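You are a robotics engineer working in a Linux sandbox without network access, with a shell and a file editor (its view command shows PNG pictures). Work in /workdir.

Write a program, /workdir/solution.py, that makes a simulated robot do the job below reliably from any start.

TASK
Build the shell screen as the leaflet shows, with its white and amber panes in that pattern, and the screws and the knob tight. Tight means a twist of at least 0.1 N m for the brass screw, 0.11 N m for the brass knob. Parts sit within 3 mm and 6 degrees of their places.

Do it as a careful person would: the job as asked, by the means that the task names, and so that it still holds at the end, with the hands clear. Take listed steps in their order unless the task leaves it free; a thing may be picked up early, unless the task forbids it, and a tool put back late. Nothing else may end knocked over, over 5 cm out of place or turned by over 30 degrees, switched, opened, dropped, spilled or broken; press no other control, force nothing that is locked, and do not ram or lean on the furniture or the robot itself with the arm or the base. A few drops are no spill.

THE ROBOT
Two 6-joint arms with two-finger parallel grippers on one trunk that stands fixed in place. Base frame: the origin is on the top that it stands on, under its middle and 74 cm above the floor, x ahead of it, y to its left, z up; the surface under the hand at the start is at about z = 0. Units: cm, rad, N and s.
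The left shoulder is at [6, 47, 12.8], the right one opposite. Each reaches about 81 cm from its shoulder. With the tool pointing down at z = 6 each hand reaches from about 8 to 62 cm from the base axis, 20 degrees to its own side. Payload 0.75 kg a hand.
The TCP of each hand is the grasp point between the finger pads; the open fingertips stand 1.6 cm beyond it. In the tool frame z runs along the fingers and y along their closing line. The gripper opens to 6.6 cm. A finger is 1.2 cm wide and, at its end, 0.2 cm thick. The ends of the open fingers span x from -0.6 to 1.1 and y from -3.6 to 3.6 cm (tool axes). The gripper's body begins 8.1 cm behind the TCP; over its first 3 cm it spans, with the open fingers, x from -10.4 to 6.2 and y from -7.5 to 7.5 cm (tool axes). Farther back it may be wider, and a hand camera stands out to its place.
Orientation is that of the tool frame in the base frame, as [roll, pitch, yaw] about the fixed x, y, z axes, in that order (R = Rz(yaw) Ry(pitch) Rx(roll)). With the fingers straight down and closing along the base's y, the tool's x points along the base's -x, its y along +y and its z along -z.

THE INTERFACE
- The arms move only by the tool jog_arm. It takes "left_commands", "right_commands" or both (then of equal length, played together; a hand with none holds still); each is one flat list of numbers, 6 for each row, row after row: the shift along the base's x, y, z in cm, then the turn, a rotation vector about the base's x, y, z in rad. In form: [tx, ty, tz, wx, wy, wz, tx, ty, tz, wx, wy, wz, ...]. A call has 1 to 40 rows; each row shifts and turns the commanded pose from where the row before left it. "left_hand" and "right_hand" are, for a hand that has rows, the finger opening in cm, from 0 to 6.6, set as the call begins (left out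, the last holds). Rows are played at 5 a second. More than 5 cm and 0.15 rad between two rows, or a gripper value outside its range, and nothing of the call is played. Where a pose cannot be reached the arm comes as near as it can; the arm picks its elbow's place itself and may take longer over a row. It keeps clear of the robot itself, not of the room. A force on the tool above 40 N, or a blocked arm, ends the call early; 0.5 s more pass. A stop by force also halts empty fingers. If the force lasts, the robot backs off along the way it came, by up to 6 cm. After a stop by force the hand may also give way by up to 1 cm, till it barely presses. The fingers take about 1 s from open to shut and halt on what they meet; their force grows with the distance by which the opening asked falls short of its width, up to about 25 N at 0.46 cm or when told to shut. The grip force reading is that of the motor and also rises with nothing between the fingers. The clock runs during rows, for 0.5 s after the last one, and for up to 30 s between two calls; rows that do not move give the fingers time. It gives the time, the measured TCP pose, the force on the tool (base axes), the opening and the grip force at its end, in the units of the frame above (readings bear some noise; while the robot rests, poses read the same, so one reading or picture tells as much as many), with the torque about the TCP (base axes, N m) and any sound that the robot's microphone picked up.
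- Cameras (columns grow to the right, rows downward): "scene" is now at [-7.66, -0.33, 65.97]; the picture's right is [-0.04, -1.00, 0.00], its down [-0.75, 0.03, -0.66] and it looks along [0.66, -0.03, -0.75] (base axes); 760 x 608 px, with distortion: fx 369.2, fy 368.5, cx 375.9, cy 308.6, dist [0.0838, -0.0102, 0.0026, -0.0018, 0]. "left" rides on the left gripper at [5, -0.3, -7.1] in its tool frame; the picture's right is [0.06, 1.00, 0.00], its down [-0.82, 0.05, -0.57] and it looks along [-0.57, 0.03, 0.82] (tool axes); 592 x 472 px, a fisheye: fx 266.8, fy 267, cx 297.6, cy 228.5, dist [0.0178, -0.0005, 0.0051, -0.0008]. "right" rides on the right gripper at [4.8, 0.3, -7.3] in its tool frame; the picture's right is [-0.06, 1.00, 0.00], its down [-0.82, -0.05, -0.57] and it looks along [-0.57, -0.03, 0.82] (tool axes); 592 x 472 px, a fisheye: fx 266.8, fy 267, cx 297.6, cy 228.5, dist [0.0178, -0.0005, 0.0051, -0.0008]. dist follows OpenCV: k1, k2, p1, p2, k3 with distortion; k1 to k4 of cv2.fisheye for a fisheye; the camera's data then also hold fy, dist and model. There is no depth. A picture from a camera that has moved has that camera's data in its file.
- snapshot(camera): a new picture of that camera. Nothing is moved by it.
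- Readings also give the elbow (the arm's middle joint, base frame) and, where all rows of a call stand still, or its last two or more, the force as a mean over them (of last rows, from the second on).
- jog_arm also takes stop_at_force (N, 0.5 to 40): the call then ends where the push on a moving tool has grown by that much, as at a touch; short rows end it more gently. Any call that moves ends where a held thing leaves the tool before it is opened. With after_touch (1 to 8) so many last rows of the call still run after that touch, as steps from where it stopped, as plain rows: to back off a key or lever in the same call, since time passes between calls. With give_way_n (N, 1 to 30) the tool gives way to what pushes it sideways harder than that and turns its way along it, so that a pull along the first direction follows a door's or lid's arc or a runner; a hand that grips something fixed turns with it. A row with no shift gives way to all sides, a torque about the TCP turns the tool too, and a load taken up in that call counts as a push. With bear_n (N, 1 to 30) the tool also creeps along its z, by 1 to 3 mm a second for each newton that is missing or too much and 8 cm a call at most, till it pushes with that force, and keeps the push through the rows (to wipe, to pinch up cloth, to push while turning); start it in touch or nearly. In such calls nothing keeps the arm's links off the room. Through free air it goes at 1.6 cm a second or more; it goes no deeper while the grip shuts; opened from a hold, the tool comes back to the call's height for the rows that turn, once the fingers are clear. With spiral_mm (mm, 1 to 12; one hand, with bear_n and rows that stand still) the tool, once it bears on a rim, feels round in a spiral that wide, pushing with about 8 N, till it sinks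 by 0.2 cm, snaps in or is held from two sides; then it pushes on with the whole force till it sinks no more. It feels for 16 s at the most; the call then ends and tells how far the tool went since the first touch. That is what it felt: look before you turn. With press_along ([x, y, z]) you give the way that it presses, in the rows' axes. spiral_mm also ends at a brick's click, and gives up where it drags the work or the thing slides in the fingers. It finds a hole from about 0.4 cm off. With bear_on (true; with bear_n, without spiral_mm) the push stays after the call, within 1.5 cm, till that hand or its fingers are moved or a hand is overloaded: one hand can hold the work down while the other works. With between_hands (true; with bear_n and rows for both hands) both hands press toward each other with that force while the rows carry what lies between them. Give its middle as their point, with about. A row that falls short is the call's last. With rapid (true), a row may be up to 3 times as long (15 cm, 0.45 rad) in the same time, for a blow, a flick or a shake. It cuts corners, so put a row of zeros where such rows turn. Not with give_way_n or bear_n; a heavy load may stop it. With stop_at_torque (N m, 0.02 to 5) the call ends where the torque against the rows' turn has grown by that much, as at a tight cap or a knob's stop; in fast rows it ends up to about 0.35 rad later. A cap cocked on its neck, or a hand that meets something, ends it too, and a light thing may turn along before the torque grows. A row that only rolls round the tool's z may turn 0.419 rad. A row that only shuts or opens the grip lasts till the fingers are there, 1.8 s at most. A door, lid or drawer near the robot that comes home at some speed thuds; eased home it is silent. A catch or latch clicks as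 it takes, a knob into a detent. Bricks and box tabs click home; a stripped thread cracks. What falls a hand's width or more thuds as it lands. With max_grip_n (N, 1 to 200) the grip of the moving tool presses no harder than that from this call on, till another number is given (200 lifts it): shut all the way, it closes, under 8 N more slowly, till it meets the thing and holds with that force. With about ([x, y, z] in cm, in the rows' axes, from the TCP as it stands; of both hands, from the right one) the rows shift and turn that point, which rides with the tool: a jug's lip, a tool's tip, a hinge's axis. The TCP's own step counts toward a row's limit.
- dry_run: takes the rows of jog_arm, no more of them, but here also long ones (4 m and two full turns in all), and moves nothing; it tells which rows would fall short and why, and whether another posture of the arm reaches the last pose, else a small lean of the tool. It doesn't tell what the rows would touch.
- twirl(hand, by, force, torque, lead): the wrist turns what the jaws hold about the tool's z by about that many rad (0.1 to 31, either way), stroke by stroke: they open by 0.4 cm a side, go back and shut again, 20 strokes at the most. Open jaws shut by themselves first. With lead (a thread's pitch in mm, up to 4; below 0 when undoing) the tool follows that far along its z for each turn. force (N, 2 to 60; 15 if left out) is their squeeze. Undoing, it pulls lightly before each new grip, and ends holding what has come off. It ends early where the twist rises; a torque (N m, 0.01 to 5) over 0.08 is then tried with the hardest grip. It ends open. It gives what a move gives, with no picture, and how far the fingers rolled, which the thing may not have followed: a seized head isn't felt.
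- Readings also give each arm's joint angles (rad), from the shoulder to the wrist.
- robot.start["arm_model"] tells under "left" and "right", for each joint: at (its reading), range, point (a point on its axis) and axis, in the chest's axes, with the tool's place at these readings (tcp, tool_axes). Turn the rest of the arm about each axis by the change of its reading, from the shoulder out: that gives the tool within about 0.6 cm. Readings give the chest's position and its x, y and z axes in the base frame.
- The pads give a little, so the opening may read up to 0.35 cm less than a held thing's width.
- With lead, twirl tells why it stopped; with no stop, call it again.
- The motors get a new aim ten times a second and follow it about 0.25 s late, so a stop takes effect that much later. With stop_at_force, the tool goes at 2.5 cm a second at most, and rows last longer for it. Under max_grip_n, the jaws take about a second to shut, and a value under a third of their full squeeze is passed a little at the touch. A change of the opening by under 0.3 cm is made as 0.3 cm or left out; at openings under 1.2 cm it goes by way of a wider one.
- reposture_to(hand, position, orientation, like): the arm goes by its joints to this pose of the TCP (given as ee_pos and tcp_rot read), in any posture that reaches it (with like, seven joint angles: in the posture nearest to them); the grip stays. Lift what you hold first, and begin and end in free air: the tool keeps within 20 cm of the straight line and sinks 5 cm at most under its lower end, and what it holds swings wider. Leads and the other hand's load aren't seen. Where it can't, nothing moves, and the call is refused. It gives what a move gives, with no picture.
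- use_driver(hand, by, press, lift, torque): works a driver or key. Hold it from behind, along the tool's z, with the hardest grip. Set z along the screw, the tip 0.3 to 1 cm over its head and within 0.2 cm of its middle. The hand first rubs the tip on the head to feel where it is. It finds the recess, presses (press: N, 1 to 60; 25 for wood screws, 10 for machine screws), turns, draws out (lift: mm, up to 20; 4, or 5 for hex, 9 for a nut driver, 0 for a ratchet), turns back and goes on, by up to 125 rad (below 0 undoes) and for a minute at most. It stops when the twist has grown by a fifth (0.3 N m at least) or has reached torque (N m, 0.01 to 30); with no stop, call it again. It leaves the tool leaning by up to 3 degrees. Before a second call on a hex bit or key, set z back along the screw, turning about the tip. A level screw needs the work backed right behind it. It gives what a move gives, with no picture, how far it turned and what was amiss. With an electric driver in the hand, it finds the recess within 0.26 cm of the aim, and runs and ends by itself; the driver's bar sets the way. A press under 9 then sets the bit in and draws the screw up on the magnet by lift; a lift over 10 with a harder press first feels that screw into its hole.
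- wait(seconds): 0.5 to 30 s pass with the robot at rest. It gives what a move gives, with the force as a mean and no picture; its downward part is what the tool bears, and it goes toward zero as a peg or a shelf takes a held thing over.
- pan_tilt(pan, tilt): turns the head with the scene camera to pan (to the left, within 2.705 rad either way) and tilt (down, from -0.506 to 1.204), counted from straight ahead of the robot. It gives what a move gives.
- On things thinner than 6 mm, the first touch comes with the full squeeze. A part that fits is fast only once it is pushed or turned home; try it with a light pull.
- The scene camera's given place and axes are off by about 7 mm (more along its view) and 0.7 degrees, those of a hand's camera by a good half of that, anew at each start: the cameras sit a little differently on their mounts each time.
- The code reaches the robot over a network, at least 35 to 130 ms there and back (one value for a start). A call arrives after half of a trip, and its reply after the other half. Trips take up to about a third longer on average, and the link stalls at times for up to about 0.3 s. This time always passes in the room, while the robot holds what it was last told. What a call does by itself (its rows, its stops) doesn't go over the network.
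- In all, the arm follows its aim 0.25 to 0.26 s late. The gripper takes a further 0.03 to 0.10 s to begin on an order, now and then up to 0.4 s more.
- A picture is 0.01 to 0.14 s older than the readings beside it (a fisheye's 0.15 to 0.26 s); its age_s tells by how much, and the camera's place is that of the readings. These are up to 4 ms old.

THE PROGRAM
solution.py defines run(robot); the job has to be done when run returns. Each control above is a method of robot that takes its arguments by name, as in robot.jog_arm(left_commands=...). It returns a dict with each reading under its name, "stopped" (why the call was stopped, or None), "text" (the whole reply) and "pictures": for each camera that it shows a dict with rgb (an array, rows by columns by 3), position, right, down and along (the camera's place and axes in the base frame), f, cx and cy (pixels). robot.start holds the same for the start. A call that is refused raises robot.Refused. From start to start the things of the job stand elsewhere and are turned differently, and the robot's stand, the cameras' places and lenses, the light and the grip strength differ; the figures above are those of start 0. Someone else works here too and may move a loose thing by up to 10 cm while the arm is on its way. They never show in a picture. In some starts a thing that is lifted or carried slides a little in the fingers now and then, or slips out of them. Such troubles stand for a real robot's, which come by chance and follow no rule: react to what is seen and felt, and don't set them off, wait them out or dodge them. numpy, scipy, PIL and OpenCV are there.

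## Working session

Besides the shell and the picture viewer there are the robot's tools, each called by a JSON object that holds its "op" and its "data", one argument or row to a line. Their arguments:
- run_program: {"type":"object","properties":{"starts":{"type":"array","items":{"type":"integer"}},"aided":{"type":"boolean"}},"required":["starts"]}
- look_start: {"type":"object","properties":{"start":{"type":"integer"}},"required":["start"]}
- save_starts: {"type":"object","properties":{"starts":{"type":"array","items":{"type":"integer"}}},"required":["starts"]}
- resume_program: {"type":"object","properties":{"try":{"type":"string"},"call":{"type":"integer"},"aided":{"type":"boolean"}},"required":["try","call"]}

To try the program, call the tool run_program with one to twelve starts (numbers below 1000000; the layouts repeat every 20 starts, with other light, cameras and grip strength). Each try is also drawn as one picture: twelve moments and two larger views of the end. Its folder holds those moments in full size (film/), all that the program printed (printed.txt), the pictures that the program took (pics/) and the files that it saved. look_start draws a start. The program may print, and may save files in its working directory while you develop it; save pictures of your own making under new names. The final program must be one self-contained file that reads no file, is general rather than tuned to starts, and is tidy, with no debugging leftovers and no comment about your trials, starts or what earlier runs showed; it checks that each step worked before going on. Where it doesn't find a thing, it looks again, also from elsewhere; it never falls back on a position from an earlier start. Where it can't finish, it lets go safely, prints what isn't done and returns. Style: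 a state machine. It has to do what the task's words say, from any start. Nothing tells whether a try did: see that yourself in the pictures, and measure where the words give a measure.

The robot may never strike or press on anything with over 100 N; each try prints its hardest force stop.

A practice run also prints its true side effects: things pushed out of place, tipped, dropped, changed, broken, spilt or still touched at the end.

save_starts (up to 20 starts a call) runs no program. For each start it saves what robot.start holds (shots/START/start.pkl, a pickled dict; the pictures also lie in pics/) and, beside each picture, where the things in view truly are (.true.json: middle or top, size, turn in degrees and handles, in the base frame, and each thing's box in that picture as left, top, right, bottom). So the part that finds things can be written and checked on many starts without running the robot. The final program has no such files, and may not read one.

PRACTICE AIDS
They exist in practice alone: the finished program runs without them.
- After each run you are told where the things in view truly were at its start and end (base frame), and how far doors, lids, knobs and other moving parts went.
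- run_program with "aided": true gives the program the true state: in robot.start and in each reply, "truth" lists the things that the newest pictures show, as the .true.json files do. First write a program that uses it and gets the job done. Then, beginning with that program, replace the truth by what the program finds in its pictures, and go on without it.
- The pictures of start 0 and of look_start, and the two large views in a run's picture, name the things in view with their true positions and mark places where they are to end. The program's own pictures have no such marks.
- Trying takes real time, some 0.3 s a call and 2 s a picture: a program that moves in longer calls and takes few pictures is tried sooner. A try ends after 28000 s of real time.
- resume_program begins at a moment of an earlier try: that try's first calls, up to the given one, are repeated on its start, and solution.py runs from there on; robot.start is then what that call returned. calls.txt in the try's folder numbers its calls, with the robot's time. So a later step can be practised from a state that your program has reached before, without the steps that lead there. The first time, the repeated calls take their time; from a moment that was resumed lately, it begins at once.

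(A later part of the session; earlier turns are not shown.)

{"op": "run_program", "data": {
  "starts": [22,24,26,30,31,32]
}}

```text
start 22: the program ran to its end; ended at 1304 s after 594 calls; force stops 0; side effects: none; picture: runs/040_start22/film.png
truly, at the start (base frame, cm): screen frame middle [34.7, 3.8, 8.4], turned -155.0 degrees; white pane middle [24.2, 35.4, 3.4], turned -99.0 degrees; amber pane middle [36.0, 33.5, 3.4], turned -99.0 degrees; white pane middle [28.1, 34.7, 3.4], turned -99.0 degrees; amber pane middle [40.0, 32.8, 3.4], turned -99.0 degrees; white pane middle [32.1, 34.1, 3.4], turned -99.0 degrees; amber pane middle [43.9, 32.2, 3.4], turned -99.0 degrees; grooved post middle [26.4, 23.9, 8.3], turned -99.0 degrees; grooved post middle [38.2, 22.0, 8.3], turned -99.0 degrees; cross bar middle [35.3, -21.6, 1.2], turned -90.0 degrees; cross bar middle [30.6, -21.2, 1.2], turned -99.0 degrees; cross bar middle [25.8, -20.8, 1.2], turned -92.0 degrees; top rail middle [33.9, -14.6, 1.9], turned -4.0 degrees; brass screw middle [42.3, -28.3, 1.4], turned -94.0 degrees; brass screw middle [42.1, -31.8, 1.4], turned -94.0 degrees; brass knob middle [42.3, -22.1, 1.8], turned -94.0 degrees
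truly, at the end (base frame, cm): screen frame middle [22.5, 3.0, 8.4], turned -163.0 degrees; white pane middle [28.9, 4.9, 6.0], turned 17.0 degrees; amber pane middle [22.5, 3.0, 6.0], turned 16.0 degrees; white pane middle [16.1, 1.1, 6.0], turned 16.0 degrees; amber pane middle [16.1, 1.0, 13.6], turned 16.0 degrees; white pane middle [22.5, 2.9, 13.6], turned 17.0 degrees; amber pane middle [12.5, 24.8, 0.1], turned -169.0 degrees; grooved post middle [19.3, 2.0, 8.9], turned 17.0 degrees; grooved post middle [25.7, 3.9, 8.9], turned 17.0 degrees; cross bar middle [28.9, 4.9, 9.8], turned -162.0 degrees; cross bar middle [22.5, 3.0, 9.8], turned -163.0 degrees; cross bar middle [16.1, 1.0, 9.8], turned -164.0 degrees; top rail middle [33.9, -14.6, 1.9], turned -4.0 degrees; brass screw middle [42.3, -28.3, 1.4], turned -94.0 degrees; brass screw middle [42.1, -31.8, 1.4], turned -94.0 degrees; brass knob middle [42.3, -22.1, 1.8], turned -94.0 degrees
0.08 -0.00|-0.2 0.0 0.6] sd [0.17 0.07 0.04|0.5 0.6 1.4]
   #587 fit 1 score 0.42 at (27.66,34.73,0.51|-0.7,-0.3,79.5) moved [-0.07 0.54 -0.00|-0.5 -0.1 -0.6] sd [0.17 0.08 0.04|0.5 0.6 1.5]
   #587 fit 1 score 0.13 at (32.15,34.02,0.54|-0.2,-0.2,80.0) moved [0.01 0.00 0.00|-0.0 0.0 -0.1] sd [0.17 0.12 0.04|0.6 0.6 2.0]
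   #587 fit 1 score 0.17 at (36.08,33.34,0.56|-0.2,-0.2,79.8) moved [0.01 0.01 -0.00|-0.0 0.0 -0.3] sd [0.18 0.17 0.04|0.6 0.6 2.6]
   #587 fit 1 score 0.13 at (40.03,32.64,0.57|-0.2,-0.2,80.1) moved [0.00 -0.00 0.00|0.0 0.0 0.0] sd [0.19 0.19 0.04|0.6 0.6 2.8]
   #587 fit 1 score 0.11 at (43.94,31.96,0.59|-0.3,-0.2,80.0) moved [0.01 0.03 -0.00|-0.0 0.0 -0.1] sd [0.18 0.18 0.04|0.6 0.6 2.8]
   #587 fit ON_RACK score 0.57 at (22.71,35.69,0.45|0.3,-0.2,-9.9) moved [0.40 -0.74 0.05|0.3 -0.1 4.1] sd [0.15 0.05 0.09|0.3 0.4 0.3]
   #587 fit ON_RACK score 0.27 at (39.93,23.62,0.39|-0.0,0.1,77.3) moved [0.13 0.89 -0.01|-0.0 0.1 3.3] sd [0.24 0.07 0.10|0.4 0.4 0.5]
   #587 fit ON_RACK score 0.24 at (28.76,21.39,0.40|0.0,0.0,-9.7) moved [0.03 -0.10 -0.00|0.0 0.0 0.3] sd [0.08 0.03 0.09|0.4 0.4 0.3]
   #588 left -> (24.08,35.04,12.90|0.4,0.2,-99.3) err [0.25 0.06 0.01|-0.1 -0.4 -0.1] F [3.7, 0.0, 1.8] w 3.19 
   #589 fit ON_RACK score 1.00 at (34.01,33.63,0.56|0.3,-0.3,-9.7) moved [-0.10 -0.05 0.01|0.1 -0.0 0.2] sd [0.01 0.01 0.03|0.3 0.2 0.1]
   #589 fit 1 score 0.44 at (24.12,35.33,0.51|-0.3,-0.3,80.1) moved [0.00 0.03 -0.00|-0.0 -0.0 -0.2] sd [0.15 0.06 0.04|0.5 0.6 0.6]
   #590 left -> (27.51,34.37,12.91|0.7,0.3,-100.5) err [-0.11 -0.15 -0.16|-0.0 -0.3 0.2] F [0.2, 2.1, -3.0] w 3.19 
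   #591 fit ON_RACK score 1.00 at (34.00,33.62,0.56|0.3,-0.2,-9.7) moved [-0.10 -0.06 0.01|0.1 0.0 0.3] sd [0.02 0.01 0.03|0.3 0.2 0.1]
   #591 fit 1 score 0.54 at (27.92,34.76,0.53|-0.4,-0.2,80.1) moved [0.10 0.19 -0.00|-0.2 0.1 -0.2] sd [0.14 0.06 0.04|0.5 0.6 0.5]
FIND: no amber pane is to be found
== #591 t=1294 GIVE_UP step 10 amber pane frame (22.85,2.80,-0.00|0.0,0.0,16.3)
   #592 grip (4.6899999999999995,) w 4.7 force 0.0
   #593 left -> (22.00,31.00,26.00|0.0,-0.0,-34.4) err [-0.15 -0.05 0.01|-0.6 0.3 -0.3] F [-0.2, -1.6, -0.2] w 4.7 
   #594 grip (6.6,) w 6.58 force 0.1
== #594 t=1304 FINISH step 10 amber pane frame (22.85,2.80,-0.00|0.0,0.0,16.3)
Not done: fit the amber pane, fit the top rail, fit the screw, fit the screw, tighten a screw with the screwdriver, tighten a screw with the screwdriver, put back the screwdriver, fit the knob
calls 594 real 1542

start 24: the program ran to its end; ended at 1970 s after 902 calls; force stops 0; side effects: none; picture: runs/040_start24/film.png
truly, at the start (base frame, cm): screen frame middle [33.6, -1.0, 8.4], turned 93.0 degrees; white pane middle [24.1, 31.6, 3.4], turned -92.0 degrees; amber pane middle [36.1, 31.3, 3.4], turned -92.0 degrees; white pane middle [28.1, 31.5, 3.4], turned -92.0 degrees; amber pane middle [40.1, 31.2, 3.4], turned -92.0 degrees; white pane middle [32.1, 31.4, 3.4], turned -92.0 degrees; amber pane middle [44.1, 31.0, 3.4], turned -92.0 degrees; grooved post middle [27.7, 20.5, 8.3], turned -92.0 degrees; grooved post middle [39.7, 20.2, 8.3], turned -92.0 degrees; cross bar middle [34.9, -32.5, 1.2], turned -82.0 degrees; cross bar middle [30.2, -32.9, 1.2], turned -91.0 degrees; cross bar middle [25.4, -33.3, 1.2], turned -84.0 degrees; top rail middle [32.4, -25.9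, 1.9], turned 4.0 degrees; brass screw middle [42.9, -38.1, 1.4], turned -86.0 degrees; brass screw middle [43.1, -41.6, 1.4], turned -86.0 degrees; brass knob middle [41.9, -32.0, 1.8], turned -86.0 degrees
truly, at the end (base frame, cm): screen frame middle [22.6, -2.8, 8.4], turned 157.0 degrees; white pane middle [28.7, -5.4, 6.0], turned -22.0 degrees; amber pane middle [28.7, -5.4, 13.6], turned -23.0 degrees; white pane middle [16.4, -0.2, 6.0], turned -23.0 degrees; amber pane middle [16.4, -0.3, 13.6], turned -22.0 degrees; white pane middle [22.5, -2.8, 13.6], turned -23.0 degrees; amber pane middle [22.5, -2.8, 6.0], turned -23.0 degrees; grooved post middle [19.4, -1.5, 8.9], turned -23.0 degrees; grooved post middle [25.6, -4.1, 8.9], turned -23.0 degrees; cross bar middle [28.7, -5.4, 9.8], turned 158.0 degrees; cross bar middle [22.5, -2.8, 9.8], turned 157.0 degrees; cross bar middle [16.4, -0.2, 9.8], turned 157.0 degrees; top rail middle [22.5, -2.8, 17.6], turned -23.0 degrees; brass screw middle [12.8, 1.2, 17.2], turned 31.0 degrees; brass screw middle [32.3, -6.9, 17.2], turned 25.0 degrees; brass knob middle [22.5, -2.8, 19.2], turned -128.0 degrees
2.94,20.13|0.2,-0.1,-90.9) w 2.53 
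   #884 grip (4.0600000000000005,) w 4.02 force 0.1
   #885 dip -0.40 (22.67,-3.01,20.37|0.2,-0.0,-91.4) F [-0.6, -4.2, -4.1]
   #886 roll (-2.85, 0.4) {} -> False at -2.85 Tz 0.028 (22.70,-2.97,20.11|-0.1,0.2,-124.7) w 4.02 []
   #887 fit 34 score 0.81 at (22.71,-2.88,-0.00|-0.0,-0.0,-22.2) moved [0.01 0.02 -0.01|-0.0 -0.0 0.0] sd [0.01 0.01 0.01|0.0 0.1 0.0]
   #888 right -> (22.65,-2.94,20.13|0.0,-0.0,-124.6) err [0.01 -0.11 0.04|0.0 0.0 -0.1] F [-1.4, -0.4, -2.0] w 4.02 
   #889 right -> (22.65,-2.94,20.13|0.0,-0.0,-124.6) err [-0.03 0.02 0.18|0.0 0.0 -0.1] F [-5.3, -12.4, -6.2] w 4.02 
   #890 right -> (22.65,-2.94,20.13|0.0,-0.0,-124.6) err [-0.01 0.06 0.21|0.1 -0.0 -0.1] F [0.2, 1.0, 1.6] w 4.02 
   #891 right -> (22.65,-2.94,20.13|0.0,-0.0,-124.6) err [0.02 0.14 0.12|0.3 -0.1 -0.1] F [1.6, 6.2, 2.5] w 4.02 
   #892 right -> (22.65,-2.94,20.13|0.0,-0.0,-124.6) err [-0.04 -0.11 -0.28|-0.4 0.2 -0.1] F [-0.1, 3.1, 0.4] w 4.02 
   #893 grip (0,) w 2.5 force 32.3
   #894 dip 0.60 (22.58,-2.99,19.84|-0.1,-0.5,-124.7) F [0.4, 3.7, 9.3]
   #895 jog_arm STOP stopped in row 13 (right hand): the torque grew by the amount asked; the commanded pose is now the measured on 
   #895 roll (2.85, 0.2) {'stop_at_torque': 0.14} -> True at -0.50 Tz -0.219 (22.66,-2.59,19.76|-0.1,-0.9,100.7) w 2.46 
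   #896 jog_arm STOP stopped in row 3 (right hand): the torque grew by the amount asked; the commanded pose is now the measured one 
   #896 roll (2.85, 0.1) {'stop_at_torque': 0.14} -> True at -0.44 Tz -0.207 (22.67,-2.61,19.75|-0.1,-0.9,97.1) w 2.46 
   #897 grip (4.0600000000000005,) w 4.06 force 0.2
   #898 dip -0.40 (22.71,-2.62,19.79|-0.2,-0.8,98.2) F [2.2, 3.3, 2.0]
   #899 right -> (22.71,-2.62,22.79|-0.2,-0.8,98.2) err [-0.10 -0.12 0.15|0.3 0.0 0.2] F [-2.6, -6.5, -4.2] w 4.06 
== #899 t=1959 CHECK step 17 knob frame (22.71,-2.86,0.00|-0.0,-0.0,-22.2)
   #900 right -> (22.80,-2.89,23.43|-0.0,-0.0,-22.2) err [0.01 -0.03 0.01|0.3 0.1 1.2] F [1.5, 4.3, 1.0] w 4.06 
   #901 fit 34 score 0.90 at (22.63,-2.82,-0.02|-0.0,0.1,-22.6) moved [-0.09 0.01 -0.02|-0.0 0.1 -0.4] sd [0.04 0.01 0.02|0.0 0.1 0.0]
   #901 fit KNOB score 1.00 at (22.67,-2.84,17.82|0.0,-0.0,-22.6) moved [-0.01 -0.00 -0.01|0.0 0.0 0.0] sd [0.06 0.02 0.10|0.5 1.1 0.6]
   #902 right -> (22.00,-31.00,26.00|0.0,-0.0,34.4) err [0.04 0.22 0.13|0.2 -0.2 0.6] F [2.3, 4.0, 3.8] w 4.06 
== #902 t=1970 FINISH step 18 knob frame (22.68,-2.84,0.00|-0.0,-0.0,-22.6)
calls 902 real 3049

start 26: the program ran to its end; ended at 1738 s after 791 calls; force stops 0; side effects: none; picture: runs/040_start26/film.png
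truly, at the start (base frame, cm): screen frame middle [29.4, -2.1, 8.4], turned -46.0 degrees; white pane middle [23.0, 31.5, 3.4], turned -90.0 degrees; amber pane middle [35.0, 31.5, 3.4], turned -90.0 degrees; white pane middle [27.0, 31.5, 3.4], turned -90.0 degrees; amber pane middle [39.0, 31.5, 3.4], turned -90.0 degrees; white pane middle [31.0, 31.5, 3.4], turned -90.0 degrees; amber pane middle [43.0, 31.5, 3.4], turned -90.0 degrees; grooved post middle [27.0, 20.5, 8.3], turned -90.0 degrees; grooved post middle [39.0, 20.5, 8.3], turned -90.0 degrees; cross bar middle [34.8, -30.1, 1.2], turned -85.0 degrees; cross bar middle [30.0, -30.2, 1.2], turned -94.0 degrees; cross bar middle [25.2, -30.3, 1.2], turned -87.0 degrees; top rail middle [32.7, -23.4, 1.9], turned 1.0 degrees; brass screw middle [42.4, -36.2, 1.4], turned -89.0 degrees; brass screw middle [42.5, -39.7, 1.4], turned -89.0 degrees; brass knob middle [41.8, -30.0, 1.8], turned -89.0 degrees
truly, at the end (base frame, cm): screen frame middle [23.2, -3.8, 8.4], turned -16.0 degrees; white pane middle [29.6, -5.7, 6.0], turned -15.0 degrees; amber pane middle [29.6, -5.6, 13.6], turned -16.0 degrees; white pane middle [16.8, -2.0, 6.0], turned -17.0 degrees; amber pane middle [16.8, -2.0, 13.6], turned -17.0 degrees; white pane middle [23.2, -3.9, 13.6], turned -16.0 degrees; amber pane middle [23.2, -3.9, 6.0], turned -16.0 degrees; grooved post middle [20.0, -2.9, 8.9], turned -16.0 degrees; grooved post middle [26.4, -4.8, 8.9], turned -16.0 degrees; cross bar middle [23.2, -3.9, 9.8], turned 164.0 degrees; cross bar middle [29.6, -5.7, 9.8], turned 164.0 degrees; cross bar middle [16.8, -2.0, 9.8], turned 163.0 degrees; top rail middle [23.2, -3.8, 17.6], turned -16.0 degrees; brass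 screw middle [33.3, -6.8, 17.2], turned 36.0 degrees; brass screw middle [13.1, -0.9, 17.2], turned 45.0 degrees; brass knob middle [23.2, -3.8, 19.2], turned -128.0 degrees
F [-0.1, -1.3, -0.9] w 4.0 
   #772 grip (0,) w 2.52 force 32.6
   #773 dip 0.60 (23.16,-3.84,20.02|-0.1,-0.2,-121.7) F [-3.3, -5.5, 0.3]
   #774 roll (2.85, 0.2) {'stop_at_torque': 0.14} -> False at 2.85 Tz 0.071 (23.23,-3.89,19.91|0.2,-0.1,-88.0) w 2.52 
   #775 grip (4.0600000000000005,) w 4.02 force 0.0
   #776 dip -0.40 (23.26,-3.94,20.13|0.4,0.1,-88.4) F [3.4, 9.7, 3.4]
   #777 roll (-2.85, 0.4) {} -> False at -2.84 Tz -0.023 (23.33,-3.96,20.26|-0.0,0.2,-122.1) w 4.02 []
   #778 fit 34 score 0.81 at (23.40,-3.93,-0.02|-0.1,-0.1,-15.3) moved [0.03 -0.01 -0.01|-0.0 -0.0 -0.0] sd [0.01 0.01 0.01|0.0 0.1 0.0]
   #779 right -> (23.33,-3.96,20.12|0.0,-0.0,-122.0) err [-0.09 -0.02 0.12|-0.0 0.0 -0.0] F [0.5, 3.0, 1.9] w 4.02 
   #780 right -> (23.33,-3.96,20.12|0.0,-0.0,-122.0) err [-0.07 0.03 0.11|0.2 -0.1 -0.0] F [1.1, 0.6, -0.4] w 4.02 
   #781 right -> (23.33,-3.96,20.12|0.0,-0.0,-122.0) err [-0.01 0.05 0.03|0.1 -0.2 -0.0] F [2.0, 3.6, 0.9] w 4.02 
   #782 grip (0,) w 2.52 force 32.6
   #783 dip 0.60 (23.18,-3.82,20.16|-0.0,0.1,-121.9) F [-2.7, -2.2, 0.8]
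   #784 jog_arm STOP stopped in row 13 (right hand): the torque grew by the amount asked; the commanded pose is now the measured on 
   #784 roll (2.85, 0.2) {'stop_at_torque': 0.14} -> True at -0.44 Tz -0.248 (23.23,-3.73,20.07|-0.1,-0.9,100.3) w 2.46 
   #785 jog_arm STOP stopped in row 3 (right hand): the torque grew by the amount asked; the commanded pose is now the measured one 
   #785 roll (2.85, 0.1) {'stop_at_torque': 0.14} -> True at -0.38 Tz -0.244 (23.22,-3.75,20.07|-0.1,-0.8,96.7) w 2.46 
   #786 grip (4.0600000000000005,) w 4.06 force 0.1
   #787 dip -0.40 (23.24,-3.79,20.35|-0.4,-1.2,97.5) F [0.6, -0.7, -1.9]
   #788 right -> (23.24,-3.79,23.35|-0.4,-1.2,97.5) err [-0.02 0.02 -0.08|-0.1 0.1 -0.0] F [0.1, -2.5, -1.8] w 4.06 
== #788 t=1728 CHECK step 17 knob frame (23.39,-3.91,-0.01|-0.1,-0.0,-15.3)
   #789 right -> (23.48,-3.90,23.42|-0.1,-0.0,-15.3) err [-0.03 -0.06 -0.09|0.5 0.2 0.9] F [-3.0, -6.3, -6.2] w 4.06 
   #790 fit 34 score 0.91 at (23.24,-3.76,-0.03|-0.0,0.1,-15.9) moved [-0.19 0.10 -0.01|0.1 0.1 -0.6] sd [0.04 0.01 0.02|0.0 0.1 0.0]
   #790 fit KNOB score 1.00 at (23.28,-3.80,17.76|-0.2,-0.0,-15.9) moved [-0.01 0.00 -0.06|-0.1 0.0 0.0] sd [0.04 0.01 0.07|0.5 1.1 0.6]
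   #791 right -> (22.00,-31.00,26.00|0.0,-0.0,34.4) err [0.11 -0.02 0.00|-0.1 -0.2 0.7] F [2.2, 1.8, 2.3] w 4.06 
== #791 t=1738 FINISH step 18 knob frame (23.30,-3.84,-0.01|-0.1,-0.0,-15.9)
calls 791 real 2721

start 30: the program ran to its end; ended at 1827 s after 874 calls; force stops 0; side effects: none; picture: runs/040_start30/film.png
truly, at the start (base frame, cm): screen frame middle [32.9, -3.3, 8.4], turned 178.0 degrees; white pane middle [23.5, 31.9, 3.4], turned -100.0 degrees; amber pane middle [35.3, 29.8, 3.4], turned -100.0 degrees; white pane middle [27.5, 31.2, 3.4], turned -100.0 degrees; amber pane middle [39.3, 29.2, 3.4], turned -100.0 degrees; white pane middle [31.4, 30.5, 3.4], turned -100.0 degrees; amber pane middle [43.2, 28.5, 3.4], turned -100.0 degrees; grooved post middle [25.6, 20.4, 8.3], turned -100.0 degrees; grooved post middle [37.4, 18.3, 8.3], turned -100.0 degrees; cross bar middle [36.3, -29.4, 1.2], turned -91.0 degrees; cross bar middle [31.5, -28.9, 1.2], turned -100.0 degrees; cross bar middle [26.7, -28.5, 1.2], turned -93.0 degrees; top rail middle [34.9, -22.4, 1.9], turned -5.0 degrees; brass screw middle [43.2, -36.2, 1.4], turned -95.0 degrees; brass screw middle [42.9, -39.7, 1.4], turned -95.0 degrees; brass knob middle [43.2, -30.0, 1.8], turned -95.0 degrees
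truly, at the end (base frame, cm): screen frame middle [23.8, -3.9, 8.4], turned 161.0 degrees; white pane middle [30.0, -6.1, 6.0], turned -19.0 degrees; amber pane middle [30.1, -6.1, 13.6], turned -19.0 degrees; white pane middle [17.4, -1.7, 6.0], turned -20.0 degrees; amber pane middle [17.5, -1.7, 13.6], turned -19.0 degrees; white pane middle [23.8, -3.9, 13.6], turned -19.0 degrees; amber pane middle [23.8, -3.9, 6.0], turned -20.0 degrees; grooved post middle [20.6, -2.8, 8.9], turned -19.0 degrees; grooved post middle [26.9, -5.0, 8.9], turned -19.0 degrees; cross bar middle [17.5, -1.7, 9.8], turned 160.0 degrees; cross bar middle [23.8, -3.9, 9.8], turned 161.0 degrees; cross bar middle [30.1, -6.1, 9.8], turned 161.0 degrees; top rail middle [23.8, -3.9, 17.6], turned -19.0 degrees; brass screw middle [33.7, -7.3, 17.2], turned 29.0 degrees; brass screw middle [13.8, -0.4, 17.2], turned 34.0 degrees; brass knob middle [23.8, -3.9, 19.2], turned -136.0 degrees
] F [-2.7, -5.8, -4.9] w 4.03 
   #855 right -> (23.74,-3.78,20.12|0.0,-0.0,-125.0) err [-0.00 -0.02 -0.08|-0.1 -0.1 -0.1] F [-2.9, -5.4, -4.4] w 4.03 
   #856 grip (0,) w 2.54 force 25.7
   #857 dip 0.60 (23.61,-3.66,20.16|-0.0,0.0,-125.0) F [-5.0, -11.3, 0.6]
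   #858 roll (2.85, 0.2) {'stop_at_torque': 0.14} -> False at 2.84 Tz 0.046 (23.62,-3.66,20.06|0.2,0.2,-91.0) w 2.54 
   #859 grip (4.0600000000000005,) w 4.03 force 0.1
   #860 dip -0.40 (23.67,-3.71,20.63|0.5,0.7,-91.1) F [3.3, 8.6, 4.2]
   #861 roll (-2.85, 0.4) {} -> False at -2.85 Tz -0.038 (23.68,-3.83,20.52|-0.2,0.5,-125.0) w 4.03 []
   #862 fit 34 score 0.82 at (23.80,-3.66,-0.02|0.0,-0.0,-18.8) moved [-0.02 0.03 -0.01|-0.0 0.0 0.0] sd [0.02 0.01 0.02|0.0 0.1 0.0]
   #863 right -> (23.73,-3.75,20.12|0.0,-0.0,-125.0) err [-0.01 0.01 -0.14|-0.3 0.1 0.0] F [-2.5, -6.4, -4.1] w 4.03 
   #864 right -> (23.73,-3.75,20.12|0.0,-0.0,-125.0) err [0.02 0.05 0.06|0.1 -0.2 -0.1] F [2.5, 4.1, 0.8] w 4.03 
   #865 grip (0,) w 2.54 force 26.3
   #866 dip 0.60 (23.67,-3.64,20.18|-0.0,0.1,-125.0) F [-4.6, -10.6, -0.2]
   #867 jog_arm STOP stopped in row 14 (right hand): the torque grew by the amount asked; the commanded pose is now the measured on 
   #867 roll (2.85, 0.2) {'stop_at_torque': 0.14} -> True at -0.38 Tz -0.235 (23.61,-3.56,20.12|-0.1,-0.6,93.8) w 2.48 
   #868 jog_arm STOP stopped in row 3 (right hand): the torque grew by the amount asked; the commanded pose is now the measured one 
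   #868 roll (2.85, 0.1) {'stop_at_torque': 0.14} -> True at -0.31 Tz -0.256 (23.62,-3.56,20.12|-0.0,-0.5,89.9) w 2.48 
   #869 grip (4.0600000000000005,) w 4.06 force 0.0
   #870 dip -0.40 (23.68,-3.51,20.16|-0.3,-0.7,90.8) F [1.8, 2.3, 0.9]
   #871 right -> (23.68,-3.51,23.16|-0.3,-0.7,90.8) err [-0.01 -0.03 0.16|0.2 -0.0 0.2] F [-1.0, -2.4, -2.1] w 4.06 
== #871 t=1816 CHECK step 17 knob frame (23.80,-3.66,-0.01|0.0,-0.0,-18.8)
   #872 right -> (23.88,-3.71,23.42|0.0,-0.0,-18.8) err [-0.01 -0.06 0.01|0.2 0.1 1.1] F [-3.7, -5.0, -5.3] w 4.06 
   #873 fit 34 score 0.91 at (23.73,-3.60,-0.02|0.1,0.0,-18.9) moved [-0.08 0.04 -0.02|0.1 0.0 -0.0] sd [0.04 0.01 0.02|0.0 0.1 0.0]
   #873 fit KNOB score 1.00 at (23.70,-3.67,17.75|0.0,-0.1,-18.9) moved [-0.04 -0.00 -0.07|0.0 -0.1 -0.0] sd [0.06 0.02 0.10|0.5 1.1 0.6]
   #874 right -> (22.00,-31.00,26.00|0.0,-0.0,34.4) err [0.00 -0.15 0.15|0.6 -0.5 0.5] F [1.7, -0.1, 1.7] w 4.06 
== #874 t=1827 FINISH step 18 knob frame (23.75,-3.67,-0.01|0.0,-0.0,-18.9)
calls 874 real 2870

start 31: the program ran to its end; ended at 1803 s after 865 calls; force stops 0; side effects: none; picture: runs/040_start31/film.png
truly, at the start (base frame, cm): screen frame middle [35.5, 2.2, 8.4], turned -20.0 degrees; white pane middle [24.2, 31.6, 3.4], turned -92.0 degrees; amber pane middle [36.2, 31.1, 3.4], turned -92.0 degrees; white pane middle [28.2, 31.5, 3.4], turned -92.0 degrees; amber pane middle [40.2, 31.0, 3.4], turned -92.0 degrees; white pane middle [32.2, 31.3, 3.4], turned -92.0 degrees; amber pane middle [44.2, 30.8, 3.4], turned -92.0 degrees; grooved post middle [27.8, 20.5, 8.3], turned -92.0 degrees; grooved post middle [39.8, 20.0, 8.3], turned -92.0 degrees; cross bar middle [35.1, -33.5, 1.2], turned -89.0 degrees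; cross bar middle [30.3, -33.2, 1.2], turned -98.0 degrees; cross bar middle [25.5, -32.9, 1.2], turned -91.0 degrees; top rail middle [33.5, -26.6, 1.9], turned -3.0 degrees; brass screw middle [42.3, -40.1, 1.4], turned -93.0 degrees; brass screw middle [42.1, -43.6, 1.4], turned -93.0 degrees; brass knob middle [42.1, -33.9, 1.8], turned -93.0 degrees
truly, at the end (base frame, cm): screen frame middle [24.0, -3.7, 8.4], turned -14.0 degrees; white pane middle [30.5, -5.4, 6.0], turned -14.0 degrees; amber pane middle [30.5, -5.3, 13.6], turned -15.0 degrees; white pane middle [17.6, -2.1, 6.0], turned -13.0 degrees; amber pane middle [17.6, -2.1, 13.6], turned -13.0 degrees; white pane middle [24.0, -3.8, 13.6], turned -14.0 degrees; amber pane middle [24.0, -3.8, 6.0], turned -14.0 degrees; grooved post middle [20.8, -2.9, 8.9], turned -14.0 degrees; grooved post middle [27.3, -4.5, 8.9], turned -14.0 degrees; cross bar middle [30.5, -5.4, 9.8], turned 165.0 degrees; cross bar middle [24.0, -3.8, 9.8], turned 166.0 degrees; cross bar middle [17.5, -2.1, 9.8], turned 167.0 degrees; top rail middle [24.0, -3.7, 17.6], turned -14.0 degrees; brass screw middle [34.3, -6.3, 17.2], turned 41.0 degrees; brass screw middle [13.8, -1.2, 17.2], turned 13.0 degrees; brass knob middle [24.0, -3.7, 19.2], turned -139.0 degrees
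sd [0.01 0.01 0.02|0.0 0.1 0.0]
   #846 right -> (23.60,-3.59,20.12|0.0,-0.0,-130.6) err [-0.01 0.01 -0.04|-0.0 0.2 -0.0] F [-3.3, -6.5, -5.0] w 4.05 
   #847 grip (0,) w 2.54 force 19.9
   #848 dip 0.60 (23.46,-3.47,20.08|-0.3,-0.0,-130.6) F [-2.9, -3.4, 0.0]
   #849 roll (2.85, 0.2) {'stop_at_torque': 0.14} -> False at 2.85 Tz 0.070 (23.46,-3.50,19.99|0.1,0.2,-96.7) w 2.54 
   #850 grip (4.0600000000000005,) w 4.05 force 0.1
   #851 dip -0.40 (23.55,-3.65,20.64|0.3,1.0,-97.0) F [1.1, 6.6, 3.2]
   #852 roll (-2.85, 0.4) {} -> False at -2.85 Tz -0.029 (23.53,-3.78,20.61|-0.5,0.5,-130.8) w 4.05 []
   #853 fit 34 score 0.76 at (23.66,-3.55,-0.02|-0.1,0.0,-13.1) moved [0.01 -0.01 -0.01|-0.0 -0.0 0.0] sd [0.02 0.01 0.02|0.0 0.1 0.0]
   #854 right -> (23.61,-3.60,20.12|0.0,-0.0,-130.8) err [-0.01 -0.03 -0.17|-0.1 0.1 -0.1] F [-2.8, -3.6, -3.6] w 4.05 
   #855 right -> (23.61,-3.60,20.12|0.0,-0.0,-130.8) err [0.03 -0.02 0.02|0.1 -0.1 -0.1] F [2.6, 5.2, 2.4] w 4.05 
   #856 grip (0,) w 2.51 force 20.4
   #857 dip 0.60 (23.49,-3.43,20.12|-0.3,-0.0,-130.7) F [-5.0, -5.9, 0.4]
   #858 jog_arm STOP stopped in row 13 (right hand): the torque grew by the amount asked; the commanded pose is now the measured on 
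   #858 roll (2.85, 0.2) {'stop_at_torque': 0.14} -> True at -0.45 Tz -0.198 (23.47,-3.50,20.03|0.3,-0.4,91.9) w 2.48 
   #859 jog_arm STOP stopped in row 3 (right hand): the torque grew by the amount asked; the commanded pose is now the measured one 
   #859 roll (2.85, 0.1) {'stop_at_torque': 0.14} -> True at -0.38 Tz -0.208 (23.47,-3.49,20.03|0.3,-0.4,88.0) w 2.48 
   #860 grip (4.0600000000000005,) w 4.08 force 0.2
   #861 dip -0.40 (23.46,-3.48,20.22|0.2,-0.8,89.0) F [4.1, 8.9, 3.6]
   #862 right -> (23.46,-3.48,23.22|0.2,-0.8,89.0) err [-0.04 -0.10 0.01|-0.2 0.1 0.1] F [-3.5, -9.6, -5.5] w 4.08 
== #862 t=1793 CHECK step 17 knob frame (23.66,-3.54,-0.01|-0.1,0.0,-13.1)
   #863 right -> (23.78,-3.54,23.42|-0.1,0.0,-13.1) err [0.07 -0.04 -0.19|0.4 0.3 0.8] F [-2.1, -6.4, -5.7] w 4.08 
   #864 fit 34 score 0.89 at (23.46,-3.48,-0.03|-0.0,0.2,-13.1) moved [-0.21 0.01 -0.02|0.0 0.1 -0.0] sd [0.04 0.01 0.02|0.0 0.1 0.0]
   #864 fit KNOB score 1.00 at (23.48,-3.51,17.74|-0.0,-0.2,-13.1) moved [-0.07 0.00 -0.08|0.1 -0.3 -0.0] sd [0.05 0.02 0.10|0.5 1.1 0.6]
   #865 right -> (22.00,-31.00,26.00|0.0,-0.0,34.4) err [-0.03 -0.02 -0.05|0.4 -0.2 0.6] F [2.5, 1.3, 2.0] w 4.08 
== #865 t=1803 FINISH step 18 knob frame (23.54,-3.54,-0.01|-0.1,0.0,-13.1)
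calls 865 real 2861

start 32: the program ran to its end; ended at 1926 s after 896 calls; force stops 0; side effects: none; picture: runs/040_start32/film.png
truly, at the start (base frame, cm): screen frame middle [32.5, -2.8, 8.4], turned 61.0 degrees; white pane middle [24.3, 29.6, 3.4], turned -87.0 degrees; amber pane middle [36.3, 30.1, 3.4], turned -87.0 degrees; white pane middle [28.3, 29.7, 3.4], turned -87.0 degrees; amber pane middle [40.3, 30.3, 3.4], turned -87.0 degrees; white pane middle [32.3, 29.9, 3.4], turned -87.0 degrees; amber pane middle [44.2, 30.5, 3.4], turned -87.0 degrees; grooved post middle [28.8, 18.8, 8.3], turned -87.0 degrees; grooved post middle [40.8, 19.3, 8.3], turned -87.0 degrees; cross bar middle [34.3, -31.7, 1.2], turned -96.0 degrees; cross bar middle [29.6, -30.8, 1.2], turned -105.0 degrees; cross bar middle [24.9, -30.0, 1.2], turned -98.0 degrees; top rail middle [33.6, -24.7, 1.9], turned -10.0 degrees; brass screw middle [40.6, -39.1, 1.4], turned -100.0 degrees; brass screw middle [40.0, -42.6, 1.4], turned -100.0 degrees; brass knob middle [41.2, -33.0, 1.8], turned -100.0 degrees
truly, at the end (base frame, cm): screen frame middle [23.6, -3.6, 8.4], turned -14.0 degrees; white pane middle [30.1, -5.3, 6.0], turned -15.0 degrees; amber pane middle [30.1, -5.3, 13.6], turned -15.0 degrees; white pane middle [17.2, -2.0, 6.0], turned -14.0 degrees; amber pane middle [17.2, -1.9, 13.6], turned -14.0 degrees; white pane middle [23.7, -3.6, 13.6], turned -14.0 degrees; amber pane middle [23.6, -3.6, 6.0], turned -14.0 degrees; grooved post middle [20.4, -2.8, 8.9], turned -14.0 degrees; grooved post middle [26.9, -4.5, 8.9], turned -14.0 degrees; cross bar middle [30.1, -5.3, 9.8], turned 165.0 degrees; cross bar middle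 [23.6, -3.6, 9.8], turned 166.0 degrees; cross bar middle [17.2, -1.9, 9.8], turned 166.0 degrees; top rail middle [23.7, -3.6, 17.6], turned -14.0 degrees; brass screw middle [33.8, -6.3, 17.2], turned 29.0 degrees; brass screw middle [13.4, -1.0, 17.2], turned 11.0 degrees; brass knob middle [23.7, -3.6, 19.2], turned -149.0 degrees
.3] F [-0.6, -1.8, -1.8] w 4.07 
   #877 right -> (23.64,-3.50,20.12|0.0,-0.0,-127.1) err [0.04 -0.01 -0.10|-0.0 0.0 -0.1] F [-1.1, -5.5, -4.0] w 4.07 
   #878 grip (0,) w 2.52 force 21.1
   #879 dip 0.60 (23.50,-3.40,20.01|-0.3,-0.0,-126.9) F [-3.7, -6.4, 0.2]
   #880 roll (2.85, 0.2) {'stop_at_torque': 0.14} -> False at 2.85 Tz 0.049 (23.45,-3.50,19.96|0.1,-0.1,-93.1) w 2.52 
   #881 grip (4.0600000000000005,) w 4.0 force 0.0
   #882 dip -0.40 (23.54,-3.61,20.27|0.2,0.1,-93.3) F [2.2, 6.4, 2.1]
   #883 roll (-2.85, 0.4) {} -> False at -2.85 Tz -0.058 (23.56,-3.59,20.22|-0.1,0.2,-127.0) w 4.0 []
   #884 fit 34 score 0.78 at (23.69,-3.42,-0.00|-0.0,0.0,-14.7) moved [0.01 0.01 0.00|0.0 -0.0 0.0] sd [0.01 0.01 0.01|0.0 0.1 0.0]
   #885 right -> (23.64,-3.51,20.12|0.0,-0.0,-127.1) err [-0.07 -0.05 0.07|-0.0 0.1 0.1] F [0.2, 1.8, 1.5] w 4.0 
   #886 right -> (23.64,-3.51,20.12|0.0,-0.0,-127.1) err [-0.04 -0.02 -0.06|-0.1 -0.1 0.1] F [-1.3, -4.6, -2.7] w 4.0 
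   #887 grip (0,) w 2.52 force 21.1
   #888 dip 0.60 (23.46,-3.41,20.05|-0.1,-0.1,-126.9) F [-0.8, 1.3, 3.2]
   #889 jog_arm STOP stopped in row 14 (right hand): the torque grew by the amount asked; the commanded pose is now the measured on 
   #889 roll (2.85, 0.2) {'stop_at_torque': 0.14} -> True at -0.44 Tz -0.171 (23.50,-3.27,20.00|-0.1,-0.8,95.3) w 2.55 
   #890 jog_arm STOP stopped in row 6 (right hand): the torque grew by the amount asked; the commanded pose is now the measured one 
   #890 roll (2.85, 0.1) {'stop_at_torque': 0.14} -> True at -0.10 Tz -0.243 (23.53,-3.30,20.00|0.2,-0.8,75.9) w 2.48 
   #891 grip (4.0600000000000005,) w 4.11 force 0.0
   #892 dip -0.40 (23.49,-3.34,19.87|0.2,-0.9,76.9) F [4.7, 11.1, 4.4]
   #893 right -> (23.49,-3.34,22.87|0.2,-0.9,76.9) err [-0.03 -0.09 0.13|0.0 -0.0 -0.0] F [-3.8, -9.9, -6.6] w 4.11 
== #893 t=1916 CHECK step 17 knob frame (23.69,-3.44,-0.01|-0.0,0.0,-14.7)
   #894 right -> (23.81,-3.45,23.42|-0.0,0.0,-14.7) err [-0.06 -0.00 -0.17|0.4 0.1 1.3] F [-2.8, -6.6, -5.3] w 4.11 
   #895 fit 34 score 0.90 at (23.57,-3.39,-0.05|-0.0,0.1,-14.7) moved [-0.13 0.01 -0.04|0.0 0.1 -0.0] sd [0.04 0.01 0.02|0.0 0.1 0.0]
   #895 fit KNOB score 1.00 at (23.56,-3.41,17.72|-0.1,-0.3,-14.7) moved [-0.06 -0.00 -0.10|-0.0 -0.4 -0.0] sd [0.03 0.01 0.07|0.5 1.0 0.6]
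   #896 right -> (22.00,-31.00,26.00|0.0,-0.0,34.4) err [-0.13 0.16 -0.02|-0.1 -0.0 0.5] F [1.5, 2.7, 2.0] w 4.11 
== #896 t=1926 FINISH step 18 knob frame (23.60,-3.43,-0.01|-0.0,0.0,-14.7)
calls 896 real 2973
```

```bash
cd /workdir
cat > tmp/sum.sh <<'EOF'
#!/bin/bash
# sum.sh RUN : troubles, sounds, drives
for d in /workdir/runs/$1*; do echo "--- $d $(tail -1 $d/printed.txt)"; grep -nE "^[A-Z_]+:|heard|^Not done|Traceback|Error|STOP" $d/printed.txt | grep -v "torque grew" | cut -c1-170; grep -E " drive " $d/printed.txt | awk '{printf "%s:%s ", $1, $3} END {print ""}'; done
EOF
chmod +x tmp/sum.sh; tmp/sum.sh 040
```

```text
--- /workdir/runs/040_start22 calls 594 real 1542
594:   #366 jog_arm STOP stopped in row 30 (left hand): the held thing left the tool; the commanded pose is now the measured one heard: thud
596:CARRY: the left arm was stopped: stopped in row 30 (left hand): the held thing left the tool; the commanded pose is now the measured one
749:FIND: no amber pane is to be found
807:FIND: no amber pane is to be found
859:FIND: no amber pane is to be found
916:FIND: no amber pane is to be found
977:FIND: no amber pane is to be found
1044:FIND: no amber pane is to be found
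1102:FIND: no amber pane is to be found
1108:Not done: fit the amber pane, fit the top rail, fit the screw, fit the screw, tighten a screw with the screwdriver, tighten a screw with the screwdriver, put back th

--- /workdir/runs/040_start24 calls 902 real 3049
969:FASTEN: the frame is not where it was
1297:FASTEN: the frame is not where it was
#728:True #730:True #749:True #751:True 
--- /workdir/runs/040_start26 calls 791 real 2721
#659:True #661:True #677:True #679:True 
--- /workdir/runs/040_start30 calls 874 real 2870
1025:GRASP: the screwdriver is gone
#747:True #749:True #763:True #765:True 
--- /workdir/runs/040_start31 calls 865 real 2861
711:   #457 jog_arm STOP stopped in row 4 (right hand): the held thing left the tool; the commanded pose is now the measured one 
713:CARRY: the right arm was stopped: stopped in row 4 (right hand): the held thing left the tool; the commanded pose is now the measured one
#735:True #737:True #754:True #756:True 
--- /workdir/runs/040_start32 calls 896 real 2973
1022:GRASP: the screwdriver is gone
1036:GRASP: the screwdriver is gone
#758:True #760:True #776:True #778:True 
```

```bash
cd /workdir; ls; wc -l src/*.py
```

```text
build.py
pics
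runs
shots
solution.py
src
start0
tmp
  223 src/a_base.py
  269 src/b_vision.py
  339 src/c_arm.py
  706 src/d_job.py
   83 src/dev.py
   25 src/t_search.py
   24 src/t_tow.py
   38 src/x1.py
   49 src/x2.py
   55 src/x3.py
   27 src/x4.py
   96 src/x5.py
    4 src/x6.py
   14 src/x7.py
   14 src/x8.py
 1966 total
```

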